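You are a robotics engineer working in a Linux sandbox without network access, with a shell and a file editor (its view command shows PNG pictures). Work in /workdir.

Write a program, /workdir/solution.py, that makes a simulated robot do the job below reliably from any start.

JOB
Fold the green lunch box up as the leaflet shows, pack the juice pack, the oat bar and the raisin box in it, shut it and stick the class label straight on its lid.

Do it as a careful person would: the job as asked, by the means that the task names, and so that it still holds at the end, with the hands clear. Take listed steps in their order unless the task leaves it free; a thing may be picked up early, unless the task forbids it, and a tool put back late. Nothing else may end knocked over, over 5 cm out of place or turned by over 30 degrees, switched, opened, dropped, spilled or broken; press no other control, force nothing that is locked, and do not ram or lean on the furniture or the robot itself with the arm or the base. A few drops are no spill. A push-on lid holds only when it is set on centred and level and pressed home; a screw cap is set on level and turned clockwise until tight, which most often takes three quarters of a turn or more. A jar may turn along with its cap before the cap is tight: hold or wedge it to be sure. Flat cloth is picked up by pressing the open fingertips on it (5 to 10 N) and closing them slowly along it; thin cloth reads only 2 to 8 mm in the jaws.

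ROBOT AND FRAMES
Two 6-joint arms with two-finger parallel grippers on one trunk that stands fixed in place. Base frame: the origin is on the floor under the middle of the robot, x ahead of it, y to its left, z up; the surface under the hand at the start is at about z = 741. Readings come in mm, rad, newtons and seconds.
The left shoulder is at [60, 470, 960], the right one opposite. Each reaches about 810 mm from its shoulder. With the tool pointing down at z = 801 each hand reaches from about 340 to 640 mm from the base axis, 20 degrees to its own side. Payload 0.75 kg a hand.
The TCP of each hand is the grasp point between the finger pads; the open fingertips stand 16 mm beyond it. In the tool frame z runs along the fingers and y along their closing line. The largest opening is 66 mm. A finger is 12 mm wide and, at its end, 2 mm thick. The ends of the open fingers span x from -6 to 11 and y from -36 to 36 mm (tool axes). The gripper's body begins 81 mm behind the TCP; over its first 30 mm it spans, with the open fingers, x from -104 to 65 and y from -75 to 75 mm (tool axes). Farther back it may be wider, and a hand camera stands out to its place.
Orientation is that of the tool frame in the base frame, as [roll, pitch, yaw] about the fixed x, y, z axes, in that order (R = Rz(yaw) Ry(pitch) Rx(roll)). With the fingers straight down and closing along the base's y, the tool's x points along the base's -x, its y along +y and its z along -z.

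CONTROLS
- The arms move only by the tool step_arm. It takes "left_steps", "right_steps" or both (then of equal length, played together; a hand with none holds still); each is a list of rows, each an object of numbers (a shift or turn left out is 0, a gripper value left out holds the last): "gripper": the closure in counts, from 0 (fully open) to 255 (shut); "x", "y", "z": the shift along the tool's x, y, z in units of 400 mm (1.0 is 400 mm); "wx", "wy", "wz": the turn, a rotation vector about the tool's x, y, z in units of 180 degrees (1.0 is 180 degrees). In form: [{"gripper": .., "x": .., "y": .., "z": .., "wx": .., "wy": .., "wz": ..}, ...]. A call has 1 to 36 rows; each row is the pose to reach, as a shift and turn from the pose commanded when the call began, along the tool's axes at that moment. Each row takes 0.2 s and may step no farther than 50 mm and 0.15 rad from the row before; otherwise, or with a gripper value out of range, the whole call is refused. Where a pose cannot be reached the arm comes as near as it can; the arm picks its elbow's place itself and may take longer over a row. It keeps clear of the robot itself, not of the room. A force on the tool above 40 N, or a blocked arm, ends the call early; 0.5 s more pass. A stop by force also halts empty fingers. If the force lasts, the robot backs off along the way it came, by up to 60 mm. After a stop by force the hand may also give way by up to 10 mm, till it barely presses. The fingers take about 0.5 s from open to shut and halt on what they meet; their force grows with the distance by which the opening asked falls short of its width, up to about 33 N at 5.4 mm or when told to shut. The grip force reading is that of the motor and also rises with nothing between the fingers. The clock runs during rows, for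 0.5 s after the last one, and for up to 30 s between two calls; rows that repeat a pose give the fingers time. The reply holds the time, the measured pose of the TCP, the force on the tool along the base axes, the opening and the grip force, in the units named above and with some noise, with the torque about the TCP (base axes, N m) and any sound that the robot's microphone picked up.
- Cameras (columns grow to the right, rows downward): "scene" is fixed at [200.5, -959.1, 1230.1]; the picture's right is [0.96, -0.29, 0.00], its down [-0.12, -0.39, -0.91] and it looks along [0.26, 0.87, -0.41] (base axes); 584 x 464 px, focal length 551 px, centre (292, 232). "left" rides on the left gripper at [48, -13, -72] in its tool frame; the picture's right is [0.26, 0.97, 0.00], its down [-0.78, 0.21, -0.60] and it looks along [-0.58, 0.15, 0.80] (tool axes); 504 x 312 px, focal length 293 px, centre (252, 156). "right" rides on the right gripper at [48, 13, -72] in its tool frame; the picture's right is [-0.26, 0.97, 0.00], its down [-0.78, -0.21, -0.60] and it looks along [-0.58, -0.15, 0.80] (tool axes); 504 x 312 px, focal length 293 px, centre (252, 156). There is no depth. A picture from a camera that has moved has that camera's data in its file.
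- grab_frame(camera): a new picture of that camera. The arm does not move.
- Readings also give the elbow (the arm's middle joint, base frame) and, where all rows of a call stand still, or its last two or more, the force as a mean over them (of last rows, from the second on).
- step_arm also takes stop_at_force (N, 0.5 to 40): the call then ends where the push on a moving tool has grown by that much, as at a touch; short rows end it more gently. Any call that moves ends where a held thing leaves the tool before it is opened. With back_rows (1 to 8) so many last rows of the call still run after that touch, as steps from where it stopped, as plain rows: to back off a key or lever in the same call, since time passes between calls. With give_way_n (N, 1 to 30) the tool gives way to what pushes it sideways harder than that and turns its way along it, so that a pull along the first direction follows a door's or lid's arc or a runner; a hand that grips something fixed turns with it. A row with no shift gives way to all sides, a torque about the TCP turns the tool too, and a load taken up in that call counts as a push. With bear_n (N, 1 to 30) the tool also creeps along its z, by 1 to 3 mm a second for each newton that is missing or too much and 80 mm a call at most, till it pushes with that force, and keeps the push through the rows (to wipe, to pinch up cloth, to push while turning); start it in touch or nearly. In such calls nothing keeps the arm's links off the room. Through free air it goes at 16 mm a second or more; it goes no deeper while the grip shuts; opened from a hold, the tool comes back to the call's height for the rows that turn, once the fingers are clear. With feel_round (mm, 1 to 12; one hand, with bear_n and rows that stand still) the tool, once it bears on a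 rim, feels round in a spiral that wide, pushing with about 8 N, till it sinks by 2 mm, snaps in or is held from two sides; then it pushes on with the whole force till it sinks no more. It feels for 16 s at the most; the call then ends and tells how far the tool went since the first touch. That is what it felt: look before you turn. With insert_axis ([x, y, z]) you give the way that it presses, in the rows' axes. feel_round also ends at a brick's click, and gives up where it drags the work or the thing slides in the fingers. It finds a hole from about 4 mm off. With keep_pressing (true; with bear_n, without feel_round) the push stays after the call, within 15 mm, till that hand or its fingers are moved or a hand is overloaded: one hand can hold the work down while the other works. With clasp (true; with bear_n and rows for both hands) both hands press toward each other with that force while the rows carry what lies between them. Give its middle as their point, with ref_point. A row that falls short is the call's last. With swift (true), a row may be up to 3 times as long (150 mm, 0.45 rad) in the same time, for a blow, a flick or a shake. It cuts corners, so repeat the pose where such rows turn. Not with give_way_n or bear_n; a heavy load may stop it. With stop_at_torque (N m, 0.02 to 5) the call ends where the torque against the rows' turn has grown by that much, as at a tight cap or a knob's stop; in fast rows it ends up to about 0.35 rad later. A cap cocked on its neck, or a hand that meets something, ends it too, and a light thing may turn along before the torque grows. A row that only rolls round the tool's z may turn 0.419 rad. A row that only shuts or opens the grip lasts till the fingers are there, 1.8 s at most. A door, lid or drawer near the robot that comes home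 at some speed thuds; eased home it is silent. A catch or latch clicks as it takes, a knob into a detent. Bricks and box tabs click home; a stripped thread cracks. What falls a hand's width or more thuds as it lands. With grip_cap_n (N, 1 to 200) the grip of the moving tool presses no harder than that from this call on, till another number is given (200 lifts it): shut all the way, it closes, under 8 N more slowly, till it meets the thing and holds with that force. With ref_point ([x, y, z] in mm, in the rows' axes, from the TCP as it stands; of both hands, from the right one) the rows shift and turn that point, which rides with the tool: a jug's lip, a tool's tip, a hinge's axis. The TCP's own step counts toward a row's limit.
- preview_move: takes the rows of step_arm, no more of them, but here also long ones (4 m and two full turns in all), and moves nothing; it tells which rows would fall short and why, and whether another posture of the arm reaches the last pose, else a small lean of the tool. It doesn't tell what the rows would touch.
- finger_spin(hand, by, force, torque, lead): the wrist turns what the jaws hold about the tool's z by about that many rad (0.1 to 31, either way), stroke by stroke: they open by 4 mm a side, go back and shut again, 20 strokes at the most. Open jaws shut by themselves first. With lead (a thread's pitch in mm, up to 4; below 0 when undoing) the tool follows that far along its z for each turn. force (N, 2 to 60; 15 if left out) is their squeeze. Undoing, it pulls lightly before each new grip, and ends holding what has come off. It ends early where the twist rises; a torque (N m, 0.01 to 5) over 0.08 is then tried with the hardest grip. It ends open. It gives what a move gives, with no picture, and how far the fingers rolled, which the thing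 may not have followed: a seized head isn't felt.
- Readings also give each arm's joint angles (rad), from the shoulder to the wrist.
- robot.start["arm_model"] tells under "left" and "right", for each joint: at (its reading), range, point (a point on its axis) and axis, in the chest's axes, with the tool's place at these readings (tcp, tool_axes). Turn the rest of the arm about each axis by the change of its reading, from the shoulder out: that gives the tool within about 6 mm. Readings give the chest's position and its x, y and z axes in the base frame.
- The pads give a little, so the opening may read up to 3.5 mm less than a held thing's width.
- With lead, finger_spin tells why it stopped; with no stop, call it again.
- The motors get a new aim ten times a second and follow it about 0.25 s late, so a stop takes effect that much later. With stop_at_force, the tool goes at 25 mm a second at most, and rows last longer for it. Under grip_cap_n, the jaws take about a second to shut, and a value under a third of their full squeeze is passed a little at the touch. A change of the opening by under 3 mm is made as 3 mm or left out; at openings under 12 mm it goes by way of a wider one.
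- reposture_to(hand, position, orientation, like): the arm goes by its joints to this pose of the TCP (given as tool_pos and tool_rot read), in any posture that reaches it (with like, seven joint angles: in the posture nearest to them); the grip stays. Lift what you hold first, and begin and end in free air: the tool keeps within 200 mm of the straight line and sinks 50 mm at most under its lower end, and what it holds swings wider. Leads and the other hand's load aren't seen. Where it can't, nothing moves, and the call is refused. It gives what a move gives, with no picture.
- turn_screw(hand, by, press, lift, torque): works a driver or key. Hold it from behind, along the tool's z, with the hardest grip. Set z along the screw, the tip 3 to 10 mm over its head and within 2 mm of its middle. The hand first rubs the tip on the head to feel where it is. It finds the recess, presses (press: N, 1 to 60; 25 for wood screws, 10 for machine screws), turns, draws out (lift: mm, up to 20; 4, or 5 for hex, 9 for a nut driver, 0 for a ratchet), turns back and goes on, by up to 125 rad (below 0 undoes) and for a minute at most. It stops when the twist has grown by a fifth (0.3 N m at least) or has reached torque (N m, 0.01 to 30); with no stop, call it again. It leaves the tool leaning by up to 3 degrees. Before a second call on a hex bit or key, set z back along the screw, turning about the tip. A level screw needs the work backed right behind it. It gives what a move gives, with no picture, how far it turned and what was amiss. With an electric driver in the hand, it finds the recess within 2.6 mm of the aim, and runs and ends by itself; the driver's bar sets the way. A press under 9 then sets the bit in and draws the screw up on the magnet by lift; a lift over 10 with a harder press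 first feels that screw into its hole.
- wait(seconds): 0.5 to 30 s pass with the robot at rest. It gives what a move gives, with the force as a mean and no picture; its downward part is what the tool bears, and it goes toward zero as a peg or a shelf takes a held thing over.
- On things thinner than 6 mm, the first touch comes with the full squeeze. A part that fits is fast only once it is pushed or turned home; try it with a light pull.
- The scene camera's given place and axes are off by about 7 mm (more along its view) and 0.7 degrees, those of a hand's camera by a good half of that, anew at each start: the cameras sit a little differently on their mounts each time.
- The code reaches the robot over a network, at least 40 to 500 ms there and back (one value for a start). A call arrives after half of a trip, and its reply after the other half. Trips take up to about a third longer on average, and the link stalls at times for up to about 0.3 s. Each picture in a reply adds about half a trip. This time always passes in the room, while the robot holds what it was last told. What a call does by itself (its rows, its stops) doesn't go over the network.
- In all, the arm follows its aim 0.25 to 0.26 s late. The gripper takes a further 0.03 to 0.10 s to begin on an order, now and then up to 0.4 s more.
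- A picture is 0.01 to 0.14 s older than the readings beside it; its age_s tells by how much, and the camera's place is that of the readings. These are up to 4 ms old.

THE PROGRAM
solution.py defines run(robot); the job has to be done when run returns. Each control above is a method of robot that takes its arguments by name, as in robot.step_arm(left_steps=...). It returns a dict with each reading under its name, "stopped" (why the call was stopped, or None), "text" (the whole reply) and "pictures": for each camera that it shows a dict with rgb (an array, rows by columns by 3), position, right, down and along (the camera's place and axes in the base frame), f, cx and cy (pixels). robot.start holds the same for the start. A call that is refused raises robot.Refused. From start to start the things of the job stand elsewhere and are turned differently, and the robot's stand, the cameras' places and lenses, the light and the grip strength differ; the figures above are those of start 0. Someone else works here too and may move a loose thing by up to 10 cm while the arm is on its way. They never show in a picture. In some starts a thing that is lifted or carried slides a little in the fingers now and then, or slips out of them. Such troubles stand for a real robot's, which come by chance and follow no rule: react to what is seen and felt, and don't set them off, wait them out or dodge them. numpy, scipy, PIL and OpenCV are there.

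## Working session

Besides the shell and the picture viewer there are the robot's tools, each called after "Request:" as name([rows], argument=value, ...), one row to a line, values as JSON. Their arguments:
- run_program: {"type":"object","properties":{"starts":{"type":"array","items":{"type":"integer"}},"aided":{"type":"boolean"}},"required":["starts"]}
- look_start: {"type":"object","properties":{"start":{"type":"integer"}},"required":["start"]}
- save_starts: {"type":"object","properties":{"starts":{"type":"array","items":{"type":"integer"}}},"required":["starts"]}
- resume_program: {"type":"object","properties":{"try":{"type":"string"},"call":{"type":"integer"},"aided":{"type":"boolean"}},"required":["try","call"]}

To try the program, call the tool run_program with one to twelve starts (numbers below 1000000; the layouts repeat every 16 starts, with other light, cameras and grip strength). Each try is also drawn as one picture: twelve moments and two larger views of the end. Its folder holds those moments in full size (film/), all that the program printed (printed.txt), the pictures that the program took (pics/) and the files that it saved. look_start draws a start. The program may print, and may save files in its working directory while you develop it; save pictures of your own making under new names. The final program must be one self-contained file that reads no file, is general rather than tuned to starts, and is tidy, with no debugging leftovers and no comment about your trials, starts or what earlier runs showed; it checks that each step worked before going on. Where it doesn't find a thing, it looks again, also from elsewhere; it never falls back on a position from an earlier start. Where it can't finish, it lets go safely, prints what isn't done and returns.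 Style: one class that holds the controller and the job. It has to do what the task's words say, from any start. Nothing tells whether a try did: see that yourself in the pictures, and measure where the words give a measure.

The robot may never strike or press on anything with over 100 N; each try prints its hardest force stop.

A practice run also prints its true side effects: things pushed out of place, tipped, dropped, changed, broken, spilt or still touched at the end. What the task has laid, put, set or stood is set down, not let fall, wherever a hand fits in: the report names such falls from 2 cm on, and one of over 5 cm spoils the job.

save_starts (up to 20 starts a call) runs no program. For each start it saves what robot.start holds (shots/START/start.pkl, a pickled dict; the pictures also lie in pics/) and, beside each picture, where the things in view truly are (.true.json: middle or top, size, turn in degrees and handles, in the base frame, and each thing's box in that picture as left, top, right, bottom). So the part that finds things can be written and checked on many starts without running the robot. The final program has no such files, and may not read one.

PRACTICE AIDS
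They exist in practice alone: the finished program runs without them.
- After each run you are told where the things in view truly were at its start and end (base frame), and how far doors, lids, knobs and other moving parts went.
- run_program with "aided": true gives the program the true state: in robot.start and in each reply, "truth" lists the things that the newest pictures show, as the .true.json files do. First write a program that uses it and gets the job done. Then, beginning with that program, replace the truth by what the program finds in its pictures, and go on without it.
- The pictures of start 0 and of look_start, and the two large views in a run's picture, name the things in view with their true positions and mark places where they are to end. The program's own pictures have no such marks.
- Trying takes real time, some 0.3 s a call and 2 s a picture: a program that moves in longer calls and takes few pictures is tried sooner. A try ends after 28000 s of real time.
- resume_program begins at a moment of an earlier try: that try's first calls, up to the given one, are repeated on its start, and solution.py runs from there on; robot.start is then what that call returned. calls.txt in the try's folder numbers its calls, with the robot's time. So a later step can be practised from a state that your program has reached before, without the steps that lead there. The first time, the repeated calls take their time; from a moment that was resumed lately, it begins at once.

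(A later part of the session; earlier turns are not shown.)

View /tmp/m.png

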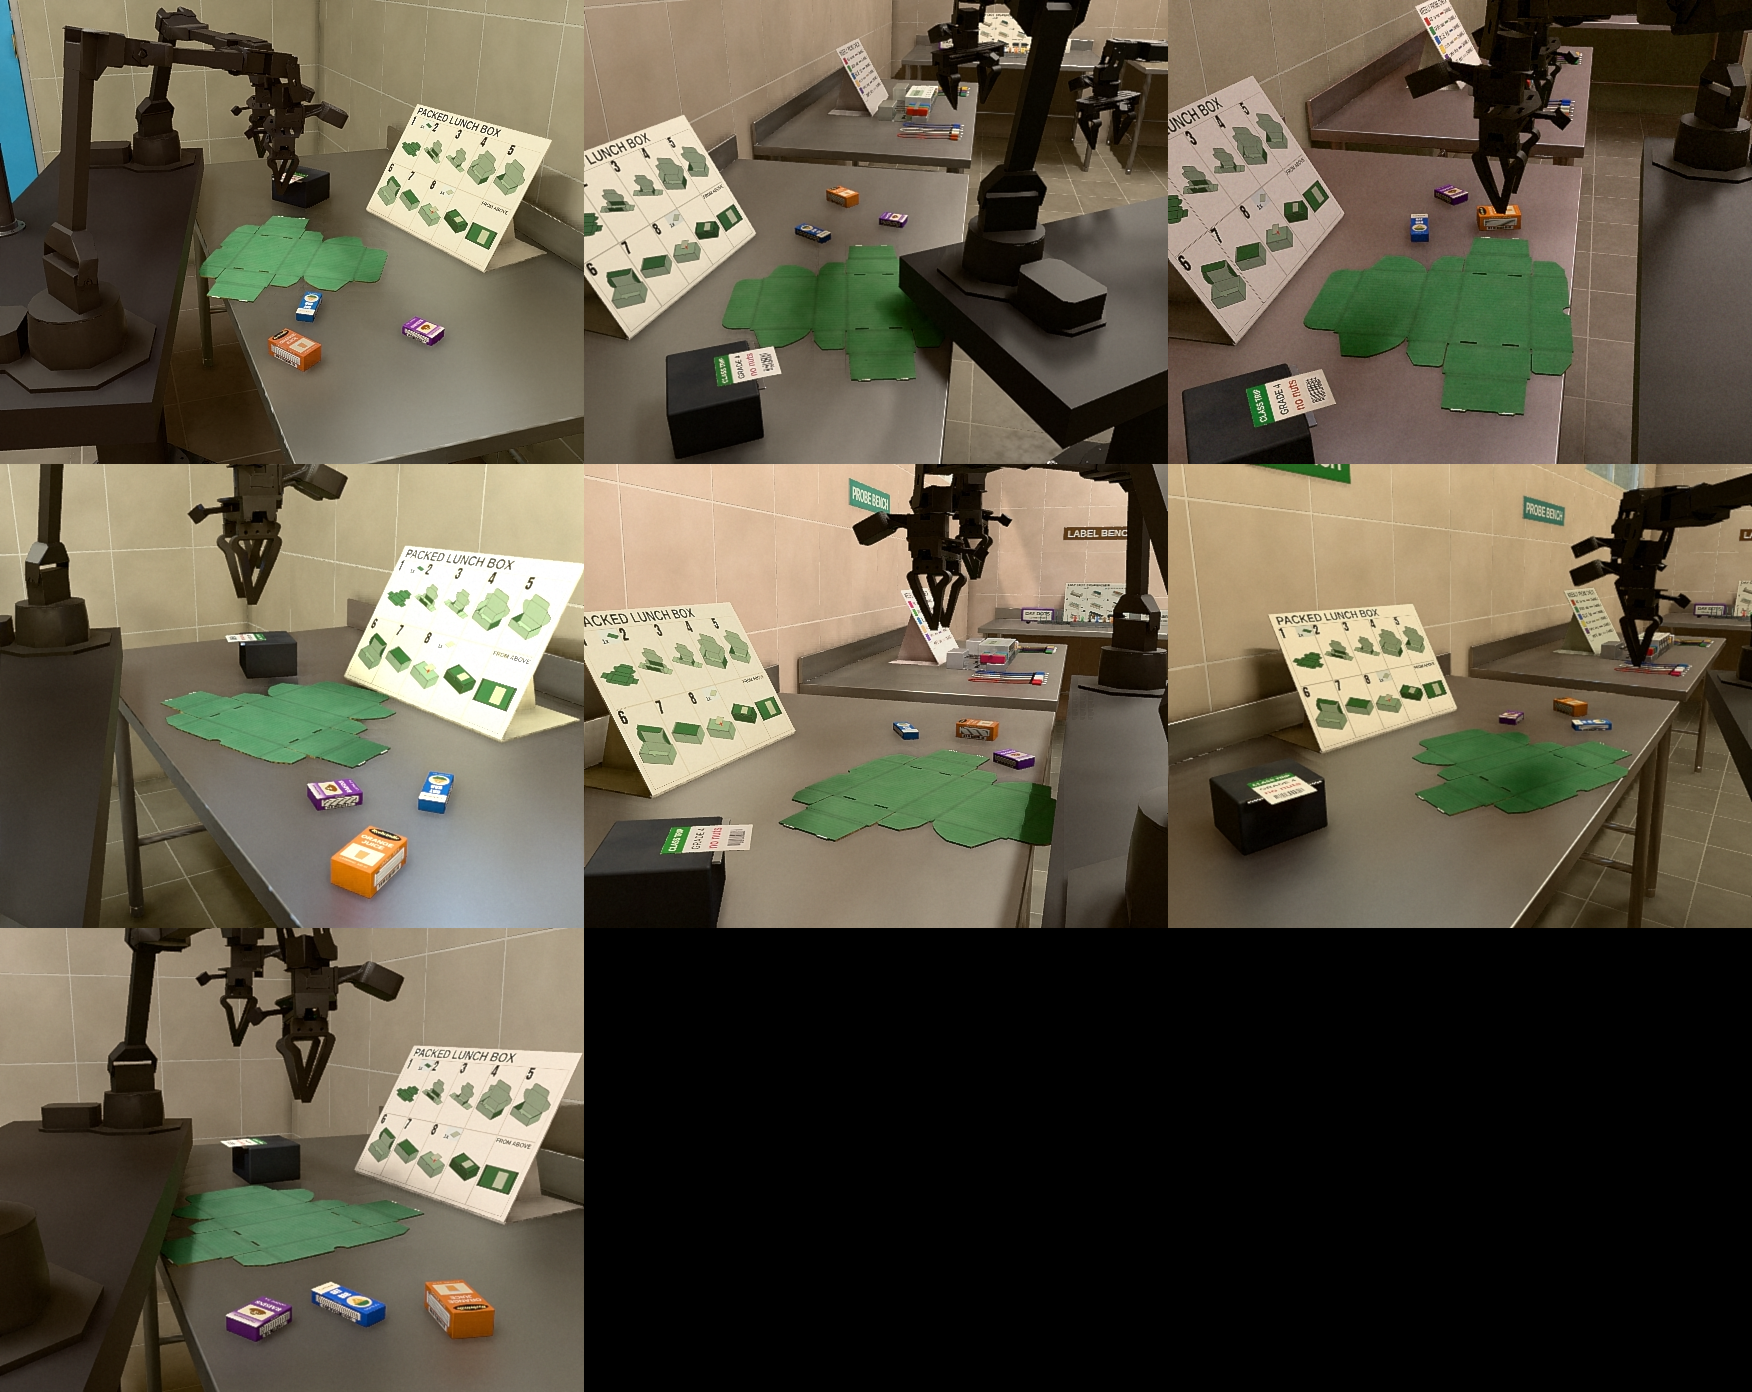

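```bash
mkdir -p /workdir/dev; cd /workdir; python3 -c "
import numpy,scipy,cv2,PIL;print(numpy.__version__,scipy.__version__,cv2.__version__,PIL.__version__)
import pkgutil;print([m.name for m in pkgutil.iter_modules() if 'site-packages' in str(m.module_finder)])"
cat > dev/lib0.py <<'E'
import numpy as np, cv2, pickle
from scipy.spatial.transform import Rotation as Rot
def rpy(r): return Rot.from_euler('xyz', r).as_matrix()
def rv(v): return Rot.from_rotvec(v).as_matrix()
def Rz(a): return rv([0,0,np.radians(a)])
def Ry(a): return rv([0,np.radians(a),0])
def Rx(a): return rv([np.radians(a),0,0])
DOWN=np.diag([-1.,1,-1])
np.set_printoptions(precision=1,suppress=True,linewidth=200)
class B:
    def __init__(s,robot):
        s.r=robot; s.last=robot.start
        s.cmd={h:(np.array(s.last[h+'_tool_pos']),rpy(s.last[h+'_tool_rot'])) for h in ('left','right')}
    def go(s,h,p,R=None,g=None,v=40,hold=0,**kw):
        p0,R0=s.cmd[h]; p=np.array(p,float); R=R0 if R is None else R
        w=Rot.from_matrix(R0.T@R).as_rotvec(); d=R0.T@(p-p0)
        n=int(max(1,np.ceil(np.linalg.norm(d)/v),np.ceil(np.linalg.norm(w)/0.14)))
        rows=[]
        for i in range(1,n+1+hold):
            f=min(1,i/n)
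            r=dict(zip(('x','y','z','wx','wy','wz'),map(float,list(d*f/400)+list(w*f/np.pi))))
            if g is not None: r['gripper']=g
            rows.append(r)
        s.last=s.r.step_arm(**{h+'_steps':rows},**kw)
        s.cmd[h]=(p,R)
        L=s.last
        print(h,'cmd',p,'got',np.array(L[h+'_tool_pos'])-p,'rot',np.degrees(Rot.from_matrix(rpy(L[h+'_tool_rot'])@R.T).as_rotvec()),'F',L[h+'_contact_force'],L['stopped'],list(L['pictures']))
        return L
E
cat dev/lib0.py > solution.py; cat >> solution.py <<'E'
def run(robot):
    b=B(robot)
    print([a for a in dir(robot) if not a.startswith('_')])
    L=b.go('right',[300,-400,1000])
    print(L['text']); print(L.keys()); print(L.get('truth'))
    for y in (150,30,-80):
        b.go('left',[600,y,930],Ry(-30)@DOWN)
        f=robot.grab_frame(camera='left')
    print(f['text']); print(f.keys())
    b.go('left',[420,0,1050],Ry(30)@DOWN)
    f=robot.grab_frame(camera='left')
    for p in ([330,110,880],[250,30,880],[470,80,880],[520,20,880],[330,90,810],[330,190,810]):
        b.go('left',p,Ry(30)@DOWN)
        f=robot.grab_frame(camera='left')
    b.go('left',[300,400,1000],DOWN)
    f=robot.grab_frame(camera='scene')
    for t in f['truth']: print(t)
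E
```

```text
2.3.5 1.16.1 4.12.0 12.3.0
['OpenGL', 'PIL', 'absl', 'etils', 'fsspec', 'glfw', 'importlib_resources', 'mujoco', 'numpy', 'scipy', 'typing_extensions', 'zipp']
```

Request:
run_program(starts=[11], aided=true)

```text
start 11: the program ran to its end; ended at 20 s after 23 calls; force stops 2, the hardest at 48 N; side effects: lunch label feed is still touched; lunch label is still touched; picture: runs/002_start11/film.png
truly, at the start (base frame, mm): green lunch box middle [377.0, -28.0, 735.0], turned -81.0 degrees; juice pack middle [428.0, -304.0, 749.0], turned -70.0 degrees; green lunch box inside top [381.0, -27.0, 737.0], turned -81.0 degrees; oat bar middle [562.0, -238.0, 742.0], turned -161.0 degrees; raisin box middle [548.0, -399.0, 743.0], turned 58.0 degrees; class label middle [521.0, 297.0, 809.0], turned -50.0 degrees; green lunch box left outer wall middle [357.0, 98.0, 735.0], turned to -0.0 degrees (shut 90.0, open 0.0); green lunch box left wall top middle [352.0, 130.0, 735.0], turned to 0.0 degrees (shut 90.0, open 0.0); green lunch box left inner wall middle [347.0, 161.0, 735.0], turned to 0.0 degrees (shut 90.0, open 0.0); green lunch box left front ear middle [278.0, 77.0, 735.0], turned to -0.0 degrees (shut 90.0, open 0.0); green lunch box right inner wall middle [406.0, -217.0, 735.0], turned to 0.0 degrees (shut 90.0, open 0.0); green lunch box left back ear middle [439.0, 102.0, 735.0], turned to 0.0 degrees (shut 90.0, open 0.0); green lunch box right wall top middle [401.0, -186.0, 735.0], turned to 0.0 degrees (shut 90.0, open 0.0); green lunch box front wall middle [295.0, -41.0, 735.0], turned to 0.0 degrees (shut 90.0, open 0.0); green lunch box right outer wall middle [396.0, -154.0, 735.0], turned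 to -0.0 degrees (shut 90.0, open 0.0); green lunch box right front ear middle [314.0, -158.0, 735.0], turned to -0.0 degrees (shut 90.0, open 0.0)
truly, at the end (base frame, mm): green lunch box middle [377.0, -28.0, 735.0], turned -81.0 degrees; juice pack middle [428.0, -304.0, 749.0], turned -70.0 degrees; green lunch box inside top [381.0, -27.0, 737.0], turned -81.0 degrees; oat bar middle [562.0, -238.0, 742.0], turned -161.0 degrees; raisin box middle [548.0, -399.0, 743.0], turned 58.0 degrees; green lunch box left lid wing middle [523.0, 105.0, 735.0], turned to 0.0 degrees (shut 90.0, open 0.0); green lunch box left inner wall middle [347.0, 161.0, 735.0], turned to 0.0 degrees (shut 90.0, open 0.0); green lunch box left back ear middle [439.0, 102.0, 735.0], turned to 0.0 degrees (shut 90.0, open 0.0); green lunch box left wall top middle [352.0, 130.0, 735.0], turned to 0.0 degrees (shut 90.0, open 0.0); green lunch box right inner wall middle [406.0, -217.0, 735.0], turned to 0.0 degrees (shut 90.0, open 0.0); green lunch box right wall top middle [401.0, -186.0, 735.0], turned to 0.0 degrees (shut 90.0, open 0.0); green lunch box left outer wall middle [357.0, 98.0, 735.0], turned to -0.0 degrees (shut 90.0, open 0.0); green lunch box right front ear middle [314.0, -158.0, 735.0], turned to -0.0 degrees (shut 90.0, open 0.0); green lunch box right outer wall middle [396.0, -154.0, 735.0], turned to -0.0 degrees (shut 90.0, open 0.0); green lunch box tuck flap middle [616.0, 10.0, 735.0], turned to -0.0 degrees (shut 90.0, open 0.0); green lunch box lid middle [539.0, -2.0, 735.0], turned to -0.0 degrees (shut 90.0, open 0.0)
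truly, parts that move: green lunch box left outer wall turns from 90 (shut) to 0 (open) degrees: -0 at the start, -0 to -0 on the way, -0 at the end; green lunch box left wall top turns from 90 (shut) to 0 (open) degrees: 0 at the start, 0 to 0 on the way, 0 at the end; green lunch box left inner wall turns from 90 (shut) to 0 (open) degrees: 0 at the start, 0 to 0 on the way, 0 at the end; green lunch box left front ear turns from 90 (shut) to 0 (open) degrees: -0 at the start, -0 to -0 on the way, -0 at the end; green lunch box right inner wall turns from 90 (shut) to 0 (open) degrees: 0 at the start, 0 to 0 on the way, 0 at the end; green lunch box left back ear turns from 90 (shut) to 0 (open) degrees: 0 at the start, 0 to 0 on the way, 0 at the end; green lunch box right wall top turns from 90 (shut) to 0 (open) degrees: 0 at the start, 0 to 0 on the way, 0 at the end; green lunch box front wall turns from 90 (shut) to 0 (open) degrees: 0 at the start, 0 to 0 on the way, 0 at the end
tilt': 0, 'foot_top_z': [734.0, 751.0]}
{'name': 'raisin box', 'centre': [548.0, -399.0, 743.0], 'size': [42.0, 60.0, 18.0], 'yaw': 58.0, 'tilt': 0, 'foot_top_z': [734.0, 752.0]}
{'name': 'green lunch box left lid wing', 'centre': [523.0, 105.0, 735.0], 'handles': [[531.0, 126.0, 735.0]], 'moves': 'turns', 'axis': [0.99, 0.16, 0.0], 'pivot': [524.0, 83.0, 735.0], 'now': 0.0, 'shut_open': [90.0, 0.0]}
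{'name': 'green lunch box left inner wall', 'centre': [347.0, 161.0, 735.0], 'handles': [[344.0, 182.0, 735.0]], 'moves': 'turns', 'axis': [0.99, 0.16, 0.0], 'pivot': [351.0, 133.0, 735.0], 'now': 0.0, 'shut_open': [90.0, 0.0]}
{'name': 'green lunch box left back ear', 'centre': [439.0, 102.0, 735.0], 'handles': [[432.0, 119.0, 735.0]], 'moves': 'turns', 'axis': [0.99, 0.16, 0.0], 'pivot': [445.0, 79.0, 735.0], 'now': 0.0, 'shut_open': [90.0, 0.0]}
{'name': 'green lunch box left wall top', 'centre': [352.0, 130.0, 735.0], 'moves': 'turns', 'axis': [0.99, 0.16, 0.0], 'pivot': [352.0, 126.0, 735.0], 'now': 0.0, 'shut_open': [90.0, 0.0]}
{'name': 'green lunch box right inner wall', 'centre': [406.0, -217.0, 735.0], 'handles': [[410.0, -238.0, 735.0]], 'moves': 'turns', 'axis': [-0.99, -0.16, 0.0], 'pivot': [402.0, -189.0, 735.0], 'now': 0.0, 'shut_open': [90.0, 0.0]}
{'name': 'green lunch box right wall top', 'centre': [401.0, -186.0, 735.0], 'moves': 'turns', 'axis': [-0.99, -0.16, 0.0], 'pivot': [401.0, -182.0, 735.0], 'now': 0.0, 'shut_open': [90.0, 0.0]}
{'name': 'green lunch box left outer wall', 'centre': [357.0, 98.0, 735.0], 'moves': 'turns', 'axis': [0.99, 0.16, 0.0], 'pivot': [361.0, 69.0, 735.0], 'now': -0.0, 'shut_open': [90.0, 0.0]}
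{'name': 'green lunch box right front ear', 'centre': [314.0, -158.0, 735.0], 'handles': [[321.0, -175.0, 735.0]], 'moves': 'turns', 'axis': [-0.99, -0.16, 0.0], 'pivot': [309.0, -135.0, 735.0], 'now': -0.0, 'shut_open': [90.0, 0.0]}
{'name': 'green lunch box right outer wall', 'centre': [396.0, -154.0, 735.0], 'moves': 'turns', 'axis': [-0.99, -0.16, 0.0], 'pivot': [392.0, -125.0, 735.0], 'now': -0.0, 'shut_open': [90.0, 0.0]}
{'name': 'green lunch box tuck flap', 'centre': [616.0, 10.0, 735.0], 'handles': [[633.0, 12.0, 735.0]], 'moves': 'turns', 'axis': [0.16, -0.99, 0.0], 'pivot': [591.0, 6.0, 735.0], 'now': -0.0, 'shut_open': [90.0, 0.0]}
{'name': 'green lunch box lid', 'centre': [539.0, -2.0, 735.0], 'moves': 'turns', 'axis': [0.16, -0.99, 0.0], 'pivot': [487.0, -11.0, 735.0], 'now': -0.0, 'shut_open': [90.0, 0.0]}
```

```bash
cd /workdir; ls runs/002_start11 runs/002_start11/pics; grep -v "^{'name" runs/002_start11/printed.txt | cut -c1-400; cat runs/002_start11/calls.txt | cut -c1-200
```

```text
runs/002_start11:
calls.txt
film
film.png
pics
printed.txt
solution.py

runs/002_start11/pics:
000_left.json
000_left.png
000_right.json
000_right.png
000_scene.json
000_scene.png
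003_left.json
003_left.png
005_left.json
005_left.png
008_left.json
008_left.png
010_left.json
010_left.png
012_left.json
012_left.png
015_left.json
015_left.png
017_left.json
017_left.png
019_left.json
019_left.png
021_left.json
021_left.png
024_left.json
024_left.png
026_scene.json
026_scene.png
['Refused', 'start']
right cmd [ 300. -400. 1000.] got [ 2.6  1.8 -1.3] rot [ 0.2 -0.3 -0.1] F [5.2, 2.3, 0.8] None []
t: 1.2
left_tool_pos: [339.2, 94.5, 979.6]
left_tool_rot: [3.128, -0.009, 3.136]
left_contact_force: [-1.4, 1.8, -1.2]
left_torque: [-0.23, -0.1, 0.0]
left_gripper_width: 66.0
left_gripper_force: 0.0
left_joint angles: [0.932, 0.405, 0.0, 1.274, 0.0, 1.478, 0.925]
left_elbow: [163.1, 331.0, 1212.1]
right_tool_pos: [302.6, -398.2, 998.7]
right_tool_rot: [-3.136, -0.007, -3.14]
right_contact_force: [5.2, 2.3, 0.8]
right_torque: [0.1, -0.14, 0.01]
right_gripper_width: 66.0
right_gripper_force: 0.2
right_joint angles: [0.291, -0.321, 0.0, 2.11, -0.003, 1.361, 0.29]
right_elbow: [24.0, -480.8, 1262.8]
right joints allow a turn about the tool's z of: [2.793, -3.316]
chest position: [0.1, 0.0, 960.1]
chest axes: [[1.0, 0.0, 0.0], [0.0, 1.0, 0.0], [0.0, 0.0, 1.0]]
dict_keys(['stopped', 'text', 't', 'left_tool_pos', 'left_tool_rot', 'left_contact_force', 'left_torque', 'left_gripper_width', 'left_gripper_force', 'left_joint angles', 'left_elbow', 'right_tool_pos', 'right_tool_rot', 'right_contact_force', 'right_torque', 'right_gripper_width', 'right_gripper_force', 'right_joint angles', 'right_elbow', "right joints allow a turn about the tool's z of", 'chest
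[{'name': 'green lunch box', 'centre': [377.0, -28.0, 735.0], 'size': [196.0, 108.0, 3.0], 'yaw': -81.0, 'tilt': 0, 'foot_top_z': [734.0, 737.0]}, {'name': 'juice pack', 'centre': [428.0, -304.0, 749.0], 'size': [45.0, 78.0, 30.0], 'yaw': -70.0, 'tilt': 0, 'foot_top_z': [734.0, 764.0]}, {'name': 'green lunch box inside', 'top': [381.0, -27.0, 737.0], 'size': [152.0, 81.0], 'yaw': -81.0}, {'name': 
left cmd [600. 150. 930.] got [-2.1  1.2  1.2] rot [-0.3  0.7  0.4] F [-5.9, 3.7, 1.5] None []
left cmd [600.  30. 930.] got [-2.  49.7 -4.8] rot [0.2 0.8 0.1] F [-5.4, 5.2, -0.5] None []
left cmd [600. -80. 930.] got [ -1.1 157.8  -6.2] rot [-0.2  0.6  0.1] F [1.0, -1.4, -1.0] None []
taken
dict_keys(['stopped', 'text', 'taken', 'truth', 'pictures'])
left cmd [ 420.    0. 1050.] got [ 145.7   91.1 -121. ] rot [  1.  -48.7  -0.4] F [1.2, -0.8, -4.3] None []
left cmd [330. 110. 880.] got [ 310.7   91.9 -104.2] rot [ -0.4 -50.2   0.7] F [1.9, -1.7, 3.3] None []
left cmd [250.  30. 880.] got [ 376.4  134.6 -127.1] rot [  0.6 -52.4   1.6] F [8.4, -5.0, 2.8] stopped in row 3 (left hand): the force on the tool passed its limit at 46 N (the readings are from after the stop); the commanded pose is now the measured one []
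left cmd [470.  80. 880.] got [202.2 102.7 -42.9] rot [ -0.6 -54.6   2.9] F [-27.3, 15.1, 8.2] None []
left cmd [520.  20. 880.] got [150.2 161.6 -52.7] rot [ -0.6 -53.9   2.3] F [-5.1, 2.5, 6.3] None []
left cmd [330.  90. 810.] got [319.4 106.6 -57.1] rot [ -2.2 -57.6   0.7] F [-8.8, 4.8, 2.1] stopped in row 6 (left hand): the force on the tool passed its limit at 48 N (the readings are from after the stop); the commanded pose is now the measured one []
left cmd [330. 190. 810.] got [308.4  42.2 -56.3] rot [ -6.  -59.1  -6.5] F [18.4, -21.1, -2.9] None []
left cmd [ 300.  400. 1000.] got [ 240.6    9.4 -219. ] rot [ -2.6 -45.3  -1. ] F [12.0, -8.1, -13.8] None []
1 1.2 s step_arm
2 3.4 s step_arm
3 3.6 s grab_frame
4 5.0 s step_arm
5 5.1 s grab_frame
6 6.0 s step_arm
7 6.1 s grab_frame
8 7.2 s step_arm
9 7.3 s grab_frame
10 9.4 s step_arm
11 9.5 s grab_frame
12 11.0 s step_arm
13 11.1 s grab_frame
14 12.2 s step_arm
15 12.4 s grab_frame
16 13.3 s step_arm
17 13.4 s grab_frame
18 15.1 s step_arm
19 15.2 s grab_frame
20 16.5 s step_arm
21 16.6 s grab_frame
22 19.4 s step_arm
23 19.5 s grab_frame
```

View /workdir/runs/002_start11/film.png

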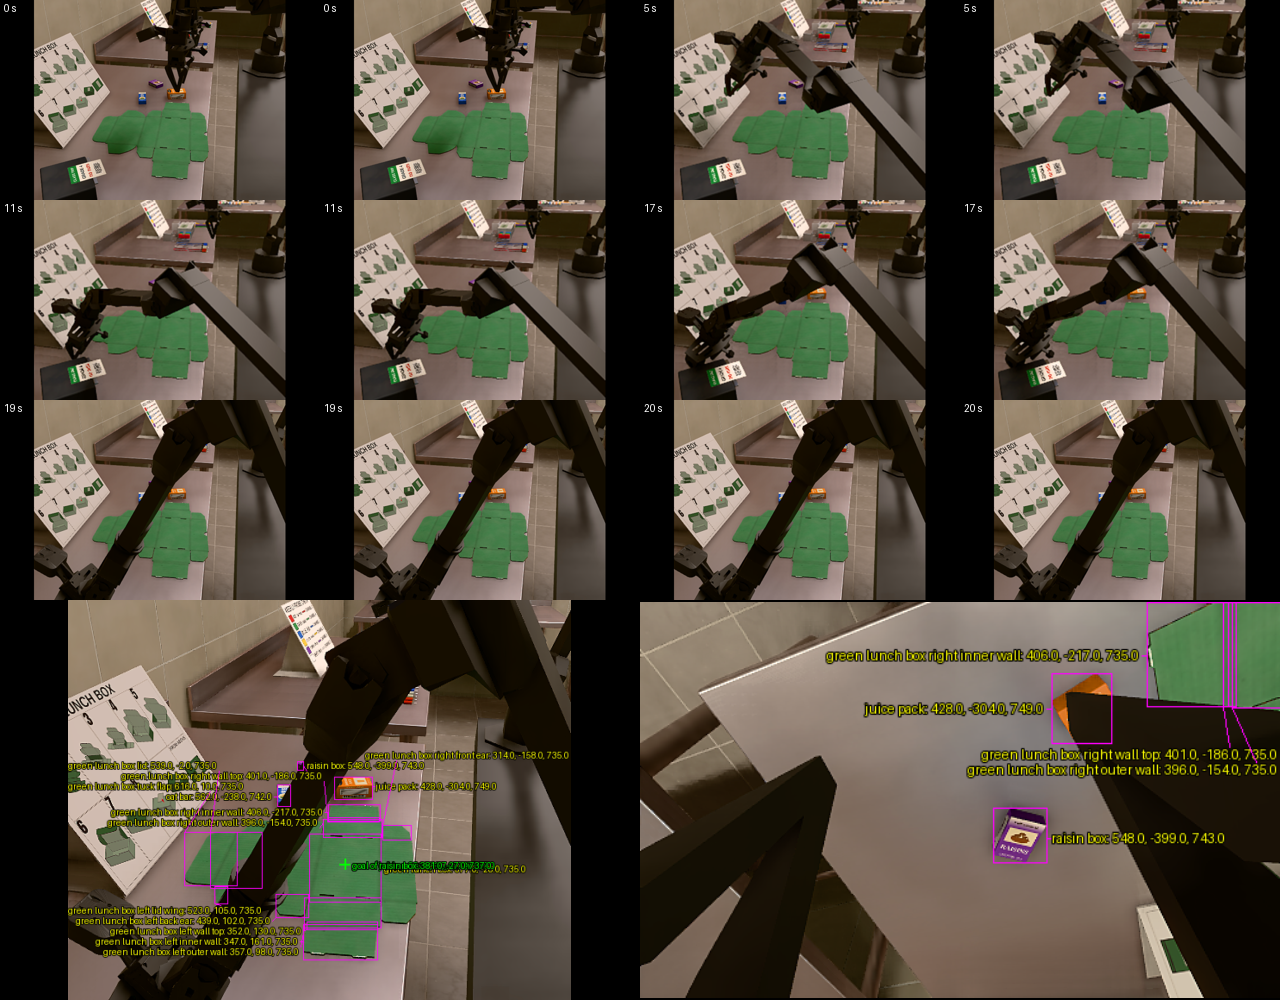

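```bash
cd /workdir; cat > dev/mont.py <<'E'
import sys
from PIL import Image, ImageDraw
# usage: mont.py out cols scale rot files...
out,cols,sc,rot=sys.argv[1],int(sys.argv[2]),float(sys.argv[3]),int(sys.argv[4])
ims=[]
for f in sys.argv[5:]:
    im=Image.open(f).convert('RGB').rotate(rot,expand=True)
    im=im.resize((int(im.width*sc),int(im.height*sc)),Image.LANCZOS)
    ImageDraw.Draw(im).text((2,2),f.split('/')[-1],fill=(255,255,0))
    ims.append(im)
w=max(i.width for i in ims);h=max(i.height for i in ims)
W=Image.new('RGB',(w*min(cols,len(ims)),h*((len(ims)+cols-1)//cols)))
for k,i in enumerate(ims): W.paste(i,(w*(k%cols),h*(k//cols)))
W.save(out)
E
python3 dev/mont.py /tmp/m.png 1 2 180 runs/002_start11/pics/00{3,5}_left.png
```

```text
(no output)
```

View /tmp/m.png

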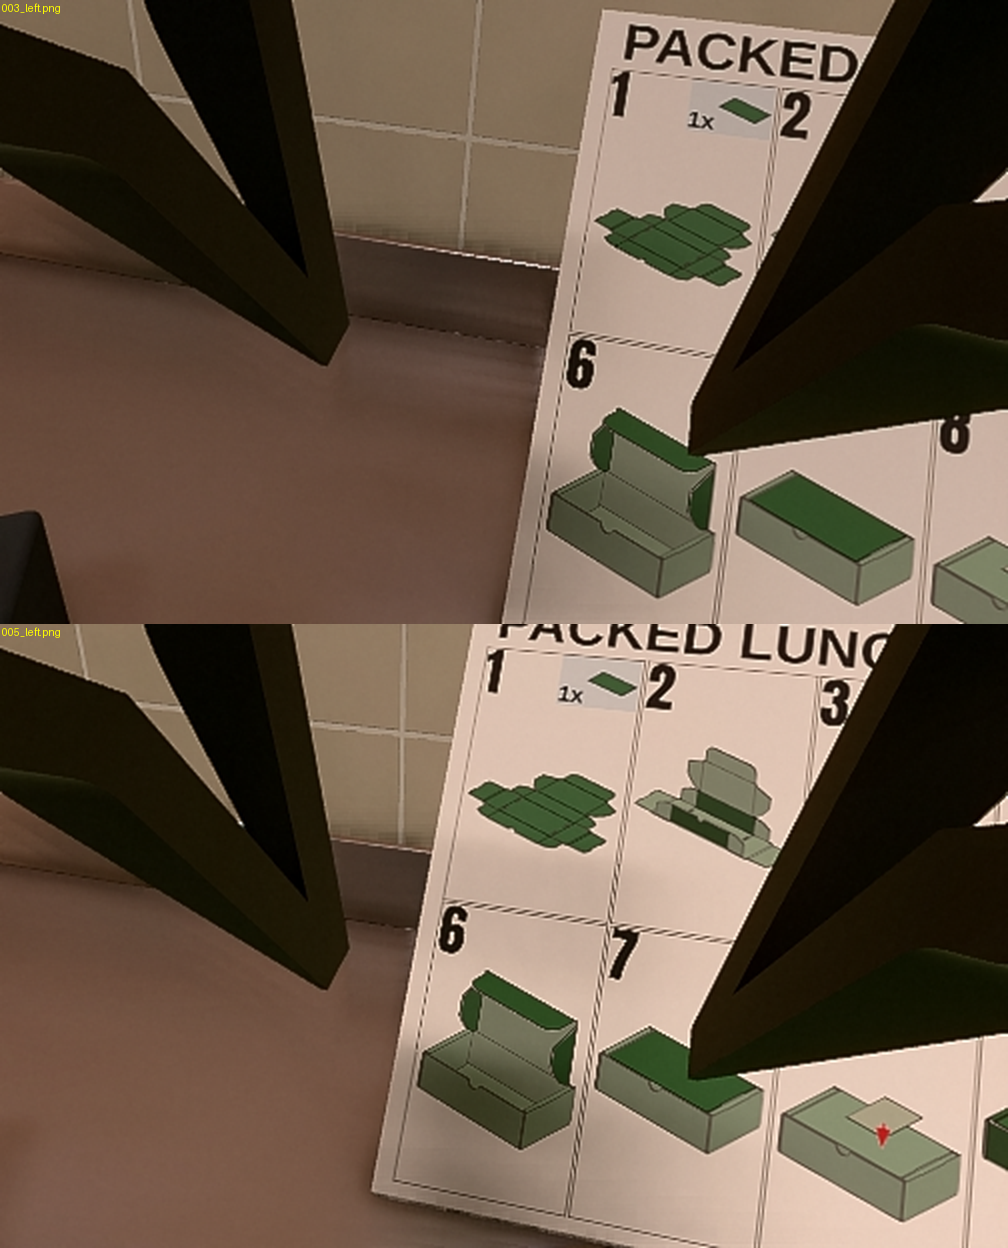

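```bash
cd /workdir; cat > dev/lib0.py <<'E'
import numpy as np, cv2, pickle
from scipy.spatial.transform import Rotation as Rot
def rpy(r): return Rot.from_euler('xyz', r).as_matrix()
def rv(v): return Rot.from_rotvec(v).as_matrix()
def logR(R): return Rot.from_matrix(R).as_rotvec()
def rz(a): c,s=np.cos(a),np.sin(a); return np.array([[c,-s,0],[s,c,0],[0,0,1.]])
def ry(a): c,s=np.cos(a),np.sin(a); return np.array([[c,0,s],[0,1.,0],[-s,0,c]])
def rx(a): c,s=np.cos(a),np.sin(a); return np.array([[1.,0,0],[0,c,-s],[0,s,c]])
def Rz(a): return rz(np.radians(a))
def Ry(a): return ry(np.radians(a))
def Rx(a): return rx(np.radians(a))
def A(*a): return np.array(a,float)
DOWN=np.diag([-1.,1,-1])
np.set_printoptions(precision=1,suppress=True,linewidth=200)
L1,L2,L3,OFF=305.8,300.,199.8,0.1962
SH={'left':A(60.1,470,960.1),'right':A(60.1,-470,960.1)}
SG={'left':A(-1,1,1,-1,1,-1),'right':np.ones(6)}
LO=A(-3.054,-1.815,0.035,-3.054,-1.833,-3.054); HI=A(3.054,1.2217,3.107,3.054,2.199,3.054)
def joints(L,h): return np.delete(np.array(L[h+'_joint angles']),2)*SG[h]
def fk(h,q):
    W=rz(q[0]); e=SH[h]+W@ry(q[1]+OFF)[:,2]*L1; F=W@ry(q[1]+q[2]); w=e+F[:,2]*L2
    R=F@rz(q[3])@ry(q[4])@rz(q[5]); return w+R[:,2]*L3,R
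def wrap(a): return (a+np.pi)%(2*np.pi)-np.pi
def ik(h,p,R,near=None):
    w=p-R[:,2]*L3-SH[h]; q0=np.arctan2(w[1],w[0]); r=np.hypot(w[0],w[1]); d=np.linalg.norm(w)
    c=(d*d-L1*L1-L2*L2)/(2*L1*L2)
    if c>0.995: return None
    b=np.arccos(c); a=np.arctan2(r,w[2])-np.arctan2(L2*np.sin(b),L1+L2*c)
    M=(rz(q0)@ry(a+b)).T@R
    q4=np.arccos(np.clip(M[2,2],-1,1)); q3=np.arctan2(M[1,2],M[0,2]); q5=np.arctan2(M[2,1],-M[2,0])
    s=[A(q0,a-OFF,b+OFF,q3,q4,q5),A(q0,a-OFF,b+OFF,wrap(q3+np.pi),-q4,wrap(q5+np.pi))]
    q=s[0] if near is None else min(s,key=lambda q:np.abs(wrap(q-near)).sum())
    if np.any(q<LO) or np.any(q>HI): return None
    return q
class B:
    def __init__(s,robot):
        s.r=robot; s.last=robot.start; s.log=[]; s.truth={}
        s.cmd={h:s.meas(h) for h in ('left','right')}
        s.note(robot.start)
    def note(s,L):
        for t in L.get('truth') or []: s.truth[t['name'].replace('green lunch box ','')]=t
    def meas(s,h): return np.array(s.last[h+'_tool_pos']),rpy(s.last[h+'_tool_rot'])
    def go(s,h,p,R=None,g=None,v=40,w=0.14,hold=0,quiet=False,**kw):
        return s.path(h,[(p,R)],g,v,w,hold,quiet,**kw)
    def path(s,h,ps,g=None,v=40,wv=0.14,hold=0,quiet=False,**kw):
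        p0,R0=s.cmd[h]; P=[]
        for p,R in ps:
            p=np.array(p,float); R=R0 if R is None else R
            w=logR(R0.T@R)
            n=int(max(1,np.ceil(np.linalg.norm(p-p0)/v),np.ceil(np.linalg.norm(w)/wv)))
            P+=[(p0+(p-p0)*i/n,R0@rv(w*i/n)) for i in range(1,n+1)]
            p0,R0=p,R
        P+=[P[-1]]*hold
        q=joints(s.last,h)
        for p,R in P:
            q2=ik(h,p,R,q)
            if q2 is None or np.abs(q2-q).max()>1.5:
                print('UNREACHABLE',h,p,q,q2); return None
            q=q2
        while P:
            C,P=P[:36],P[36:]
            p0,R0=s.cmd[h]; rows=[]
            for p,R in C:
                r=dict(zip(('x','y','z','wx','wy','wz'),map(float,list(R0.T@(p-p0)/400)+list(logR(R0.T@R)/np.pi))))
                if g is not None: r['gripper']=g
                rows.append(r)
            L=s.last=s.r.step_arm(**{h+'_steps':rows},**kw)
            s.cmd[h]=(p,R)
            if L['stopped']:
                if 'commanded pose is now' in L['stopped']: s.cmd[h]=s.meas(h)
                break
        extra=[l for l in L['text'].split('\n') if not l.startswith(('left_','right_','t:','chest','left joints','right joints'))]
        if not quiet or extra: print(h,'cmd',p,'err',s.meas(h)[0]-p,np.degrees(logR(s.meas(h)[1]@R.T)),'F',L[h+'_contact_force'],'w',L[h+'_gripper_width'],*extra)
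        return L
    def snap(s,cam,tag=None):
        f=s.r.grab_frame(camera=cam); s.note(f)
        s.log.append(dict(cam=cam,tag=tag,pic=f['pictures'][cam],truth=f.get('truth'),L={k:v for k,v in s.last.items() if k not in('pictures','truth')}))
        return f
    def save(s): pickle.dump(s.log,open('log.pkl','wb'))
CAMP={'left':A(48,-13,-72),'right':A(48,13,-72)}
CAMZ={'left':A(-.58,.15,.8),'right':A(-.58,-.15,.8)}
E
cat dev/lib0.py > solution.py; cat >> solution.py <<'E'
def run(robot):
    b=B(robot)
    rng=np.random.default_rng(1)
    for h in ('left','right'):
        print(fk(h,joints(b.last,h))[0]-b.meas(h)[0], ik(h,*b.meas(h))-joints(b.last,h))
    c=np.array(b.truth['green lunch box']['centre'])
    b.go('right',[300,-450,1000]); b.go('left',[300,400,1000]); b.snap('scene')
    for h,sg in (('left',1),('right',-1)):
        n=0
        while n<24:
            R=Rz(-sg*rng.uniform(20,90))@Ry(-rng.uniform(-25,45))@Rx(rng.uniform(-25,25))@Rz(rng.uniform(-130,130))@DOWN
            z=R@CAMZ[h]
            if z[2]>-0.6: continue
            p=c+A(rng.uniform(-40,100),rng.uniform(-100,100),0)-z*rng.uniform(170,360)-R@CAMP[h]
            if p[2]<830 or p[0]<290 or ik(h,p,R) is None: continue
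            if b.go(h,p,R,hold=1) is None: continue
            b.snap(h); n+=1
        b.go(h,[350,sg*150,1000],DOWN)
        b.go(h,[570,sg*70,930],Rz(-sg*18)@Ry(-30)@DOWN); b.snap(h,'leaf')
        for g in (128,255,0):
            b.go(h,b.cmd[h][0],g=g,hold=2); b.snap(h,'leaf')
        b.go(h,[300,sg*400,1000],DOWN)
    b.save()
E
```

```text
(no output)
```

Request:
run_program(starts=[11], aided=true)

```text
start 11: the program ran to its end; ended at 178 s after 119 calls; force stops 0; side effects: none; picture: runs/003_start11/film.png
truly, at the start (base frame, mm): green lunch box middle [377.0, -28.0, 735.0], turned -81.0 degrees; juice pack middle [428.0, -304.0, 749.0], turned -70.0 degrees; green lunch box inside top [381.0, -27.0, 737.0], turned -81.0 degrees; oat bar middle [562.0, -238.0, 742.0], turned -161.0 degrees; raisin box middle [548.0, -399.0, 743.0], turned 58.0 degrees; class label middle [521.0, 297.0, 809.0], turned -50.0 degrees; green lunch box left outer wall middle [357.0, 98.0, 735.0], turned to -0.0 degrees (shut 90.0, open 0.0); green lunch box left wall top middle [352.0, 130.0, 735.0], turned to 0.0 degrees (shut 90.0, open 0.0); green lunch box left inner wall middle [347.0, 161.0, 735.0], turned to 0.0 degrees (shut 90.0, open 0.0); green lunch box left front ear middle [278.0, 77.0, 735.0], turned to -0.0 degrees (shut 90.0, open 0.0); green lunch box right inner wall middle [406.0, -217.0, 735.0], turned to 0.0 degrees (shut 90.0, open 0.0); green lunch box left back ear middle [439.0, 102.0, 735.0], turned to 0.0 degrees (shut 90.0, open 0.0); green lunch box right wall top middle [401.0, -186.0, 735.0], turned to 0.0 degrees (shut 90.0, open 0.0); green lunch box front wall middle [295.0, -41.0, 735.0], turned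 to 0.0 degrees (shut 90.0, open 0.0); green lunch box right outer wall middle [396.0, -154.0, 735.0], turned to -0.0 degrees (shut 90.0, open 0.0); green lunch box right front ear middle [314.0, -158.0, 735.0], turned to -0.0 degrees (shut 90.0, open 0.0)
truly, at the end (base frame, mm): green lunch box middle [377.0, -28.0, 735.0], turned -81.0 degrees; juice pack middle [428.0, -304.0, 749.0], turned -70.0 degrees; oat bar middle [562.0, -238.0, 742.0], turned -161.0 degrees; raisin box middle [548.0, -399.0, 743.0], turned 58.0 degrees; class label middle [521.0, 297.0, 809.0], turned -50.0 degrees; green lunch box right inner wall middle [406.0, -217.0, 735.0], turned to 0.0 degrees (shut 90.0, open 0.0); label feeder middle [554.0, 324.0, 771.0], turned -50.0 degrees; green lunch box right wall top middle [401.0, -186.0, 735.0], turned to 0.0 degrees (shut 90.0, open 0.0); green lunch box right front ear middle [314.0, -158.0, 735.0], turned to -0.0 degrees (shut 90.0, open 0.0); green lunch box left inner wall middle [347.0, 161.0, 735.0], turned to 0.0 degrees (shut 90.0, open 0.0); green lunch box right outer wall middle [396.0, -154.0, 735.0], turned to -0.0 degrees (shut 90.0, open 0.0); green lunch box left wall top middle [352.0, 130.0, 735.0], turned to 0.0 degrees (shut 90.0, open 0.0); green lunch box left outer wall middle [357.0, 98.0, 735.0], turned to -0.0 degrees (shut 90.0, open 0.0); green lunch box right back ear middle [476.0, -132.0, 735.0], turned to 0.0 degrees (shut 90.0, open 0.0); green lunch box left front ear middle [278.0, 77.0, 735.0], turned to -0.0 degrees (shut 90.0, open 0.0); green lunch box left back ear middle [439.0, 102.0, 735.0], turned to 0.0 degrees (shut 90.0, open 0.0)
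truly, parts that move: green lunch box left outer wall turns from 90 (shut) to 0 (open) degrees: -0 at the start, -0 to -0 on the way, -0 at the end; green lunch box left wall top turns from 90 (shut) to 0 (open) degrees: 0 at the start, 0 to 0 on the way, 0 at the end; green lunch box left inner wall turns from 90 (shut) to 0 (open) degrees: 0 at the start, 0 to 0 on the way, 0 at the end; green lunch box left front ear turns from 90 (shut) to 0 (open) degrees: -0 at the start, -0 to -0 on the way, -0 at the end; green lunch box right inner wall turns from 90 (shut) to 0 (open) degrees: 0 at the start, 0 to 0 on the way, 0 at the end; green lunch box left back ear turns from 90 (shut) to 0 (open) degrees: 0 at the start, 0 to 0 on the way, 0 at the end; green lunch box right wall top turns from 90 (shut) to 0 (open) degrees: 0 at the start, 0 to 0 on the way, 0 at the end; green lunch box front wall turns from 90 (shut) to 0 (open) degrees: 0 at the start, 0 to 0 on the way, 0 at the end
  0.2 -0.4] F [5.8, 11.5, -2.3] w 66.0
right cmd [463.1  -6.2 921.1] err [ 1.8 -2.3 -0.7] [-0.3 -0.  -0.1] F [-10.8, -12.9, -1.9] w 66.0
right cmd [321.2 -21.  916.2] err [  2.5  -2.  -11.9] [-1.7  0.3  0.3] F [7.8, 13.8, -0.3] w 66.0
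right cmd [ 328.5 -104.7  837.7] err [-1.5 -0.7 -8. ] [-0.9  0.2  0.2] F [5.5, 7.5, -3.8] w 66.0
right cmd [438.6 -77.8 896.5] err [-1.8 -2.4 -0.7] [-0.6  0.  -0.1] F [-7.2, -7.7, 0.4] w 66.0
right cmd [ 300.3 -107.5  859.2] err [ 3.1  0.4 -0. ] [ 0.  -0.6  0.2] F [2.5, 3.8, -0.3] w 66.0
right cmd [ 375.6 -129.2  935.9] err [ 0.3 -2.8  0.3] [-0.1 -0.3 -0.4] F [-7.5, -9.1, -2.1] w 66.0
right cmd [316.3 -32.4 873.8] err [2.6 0.3 1.3] [-0.  -0.5 -0. ] F [0.2, 1.9, 2.8] w 66.0
right cmd [345.  -13.2 834.1] err [ 0.1 -2.7 -1. ] [-0.8 -0.2 -0. ] F [-6.2, -6.3, 2.3] w 66.0
right cmd [ 410.3 -281.7  856.6] err [-3.1  0.8 -8.3] [-0.3  1.5  0. ] F [0.8, 0.5, -5.0] w 66.0
right cmd [391.2 -56.4 940.9] err [ 0.1 -2.  -1.2] [-0.5  0.  -0.2] F [-4.6, -7.5, 0.1] w 66.0
right cmd [ 368.9 -236.8  936.4] err [ 0.2  0.6 -4.9] [-0.7  0.2  0.5] F [6.1, 7.1, -0.4] w 66.0
right cmd [ 483.  -133.5  867.5] err [0.  0.4 0.5] [-0.5  0.1  0.3] F [-12.7, -7.8, -0.2] w 66.0
right cmd [300.7  -8.2 899.3] err [ 0.2 -2.  -1.2] [-0.3 -0.1  0.1] F [-3.5, -8.5, -0.3] w 66.0
right cmd [353.  -10.5 907.4] err [ 1.5 -2.4 -1.4] [-0.4 -0.2  0. ] F [-7.5, -8.8, -0.8] w 66.0
right cmd [311. -20. 843.] err [ 1.9 -0.4  2.2] [ 0.  -0.1 -0.3] F [-0.5, -3.2, 2.1] w 66.0
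right cmd [ 374.8 -182.5  952.3] err [-1.9 -1.  -0.3] [-0.   0.1  0. ] F [-6.6, -7.6, -1.6] w 66.0
right cmd [ 520.7 -186.9  925.1] err [0.4 0.2 0.9] [-0.1 -0.1  0. ] F [-13.2, -6.7, -2.1] w 66.0
UNREACHABLE right [ 484.5 -127.5  931.2] [ 0.6  1.   0.4  0.   1.9 -1. ] None
right cmd [315.1 -50.1 872.9] err [ 2.1 -0.1  0.2] [-0.1 -0.2  0.1] F [-2.0, -3.6, 0.9] w 66.0
right cmd [426.9 -63.3 855.1] err [ 0.7 -2.2 -0.2] [-0.6 -0.3  0.3] F [-8.0, -6.3, 0.9] w 66.0
right cmd [ 350. -150. 1000.] err [ 4.3  1.3 -6.2] [-0.6  0.6 -0.7] F [7.8, 8.7, 1.2] w 66.0
right cmd [570. -70. 930.] err [-1.4 -2.1  0.1] [-0.7  0.7 -0.3] F [-10.5, -9.2, -0.4] w 66.0
right cmd [570. -70. 930.] err [ 0.3 -0.5  0.5] [-0.4  0.4 -0.1] F [-11.3, -9.8, -1.4] w 32.8
right cmd [570. -70. 930.] err [ 0.6 -0.1  0.7] [-0.4  0.3 -0.1] F [-3.4, -2.4, 1.4] w 0.0
right cmd [570. -70. 930.] err [-0.3 -0.7  0.1] [-0.5  0.7 -0.2] F [-8.1, -8.2, -2.5] w 66.0
right cmd [ 300. -400. 1000.] err [ 2.   3.3 -1.6] [ 0.1 -0.3  0.1] F [6.0, 2.9, 0.6] w 66.0
```

```bash
cd /workdir; head -3 runs/003_start11/printed.txt; ls runs/003_start11; python3 dev/mont.py /tmp/m.png 5 0.55 180 $(ls runs/003_start11/pics/*_left.png | sed -n 2,26p); python3 dev/mont.py /tmp/m2.png 2 1.5 180 $(ls runs/003_start11/pics/*_right.png | tail -4)
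```

```text
[-0.1 -0.2  0.5] [ 0.  0.  0.  0. -0. -0.]
[ 0.4  0.3 -0.4] [ 0. -0.  0. -0.  0.  0.]
right cmd [ 300. -450. 1000.] err [ 3.5  2.  -0.2] [ 0.3 -0.3 -0.1] F [5.6, 1.0, 0.9] w 66.0
calls.txt
film
film.png
log.pkl
pics
printed.txt
solution.py
```

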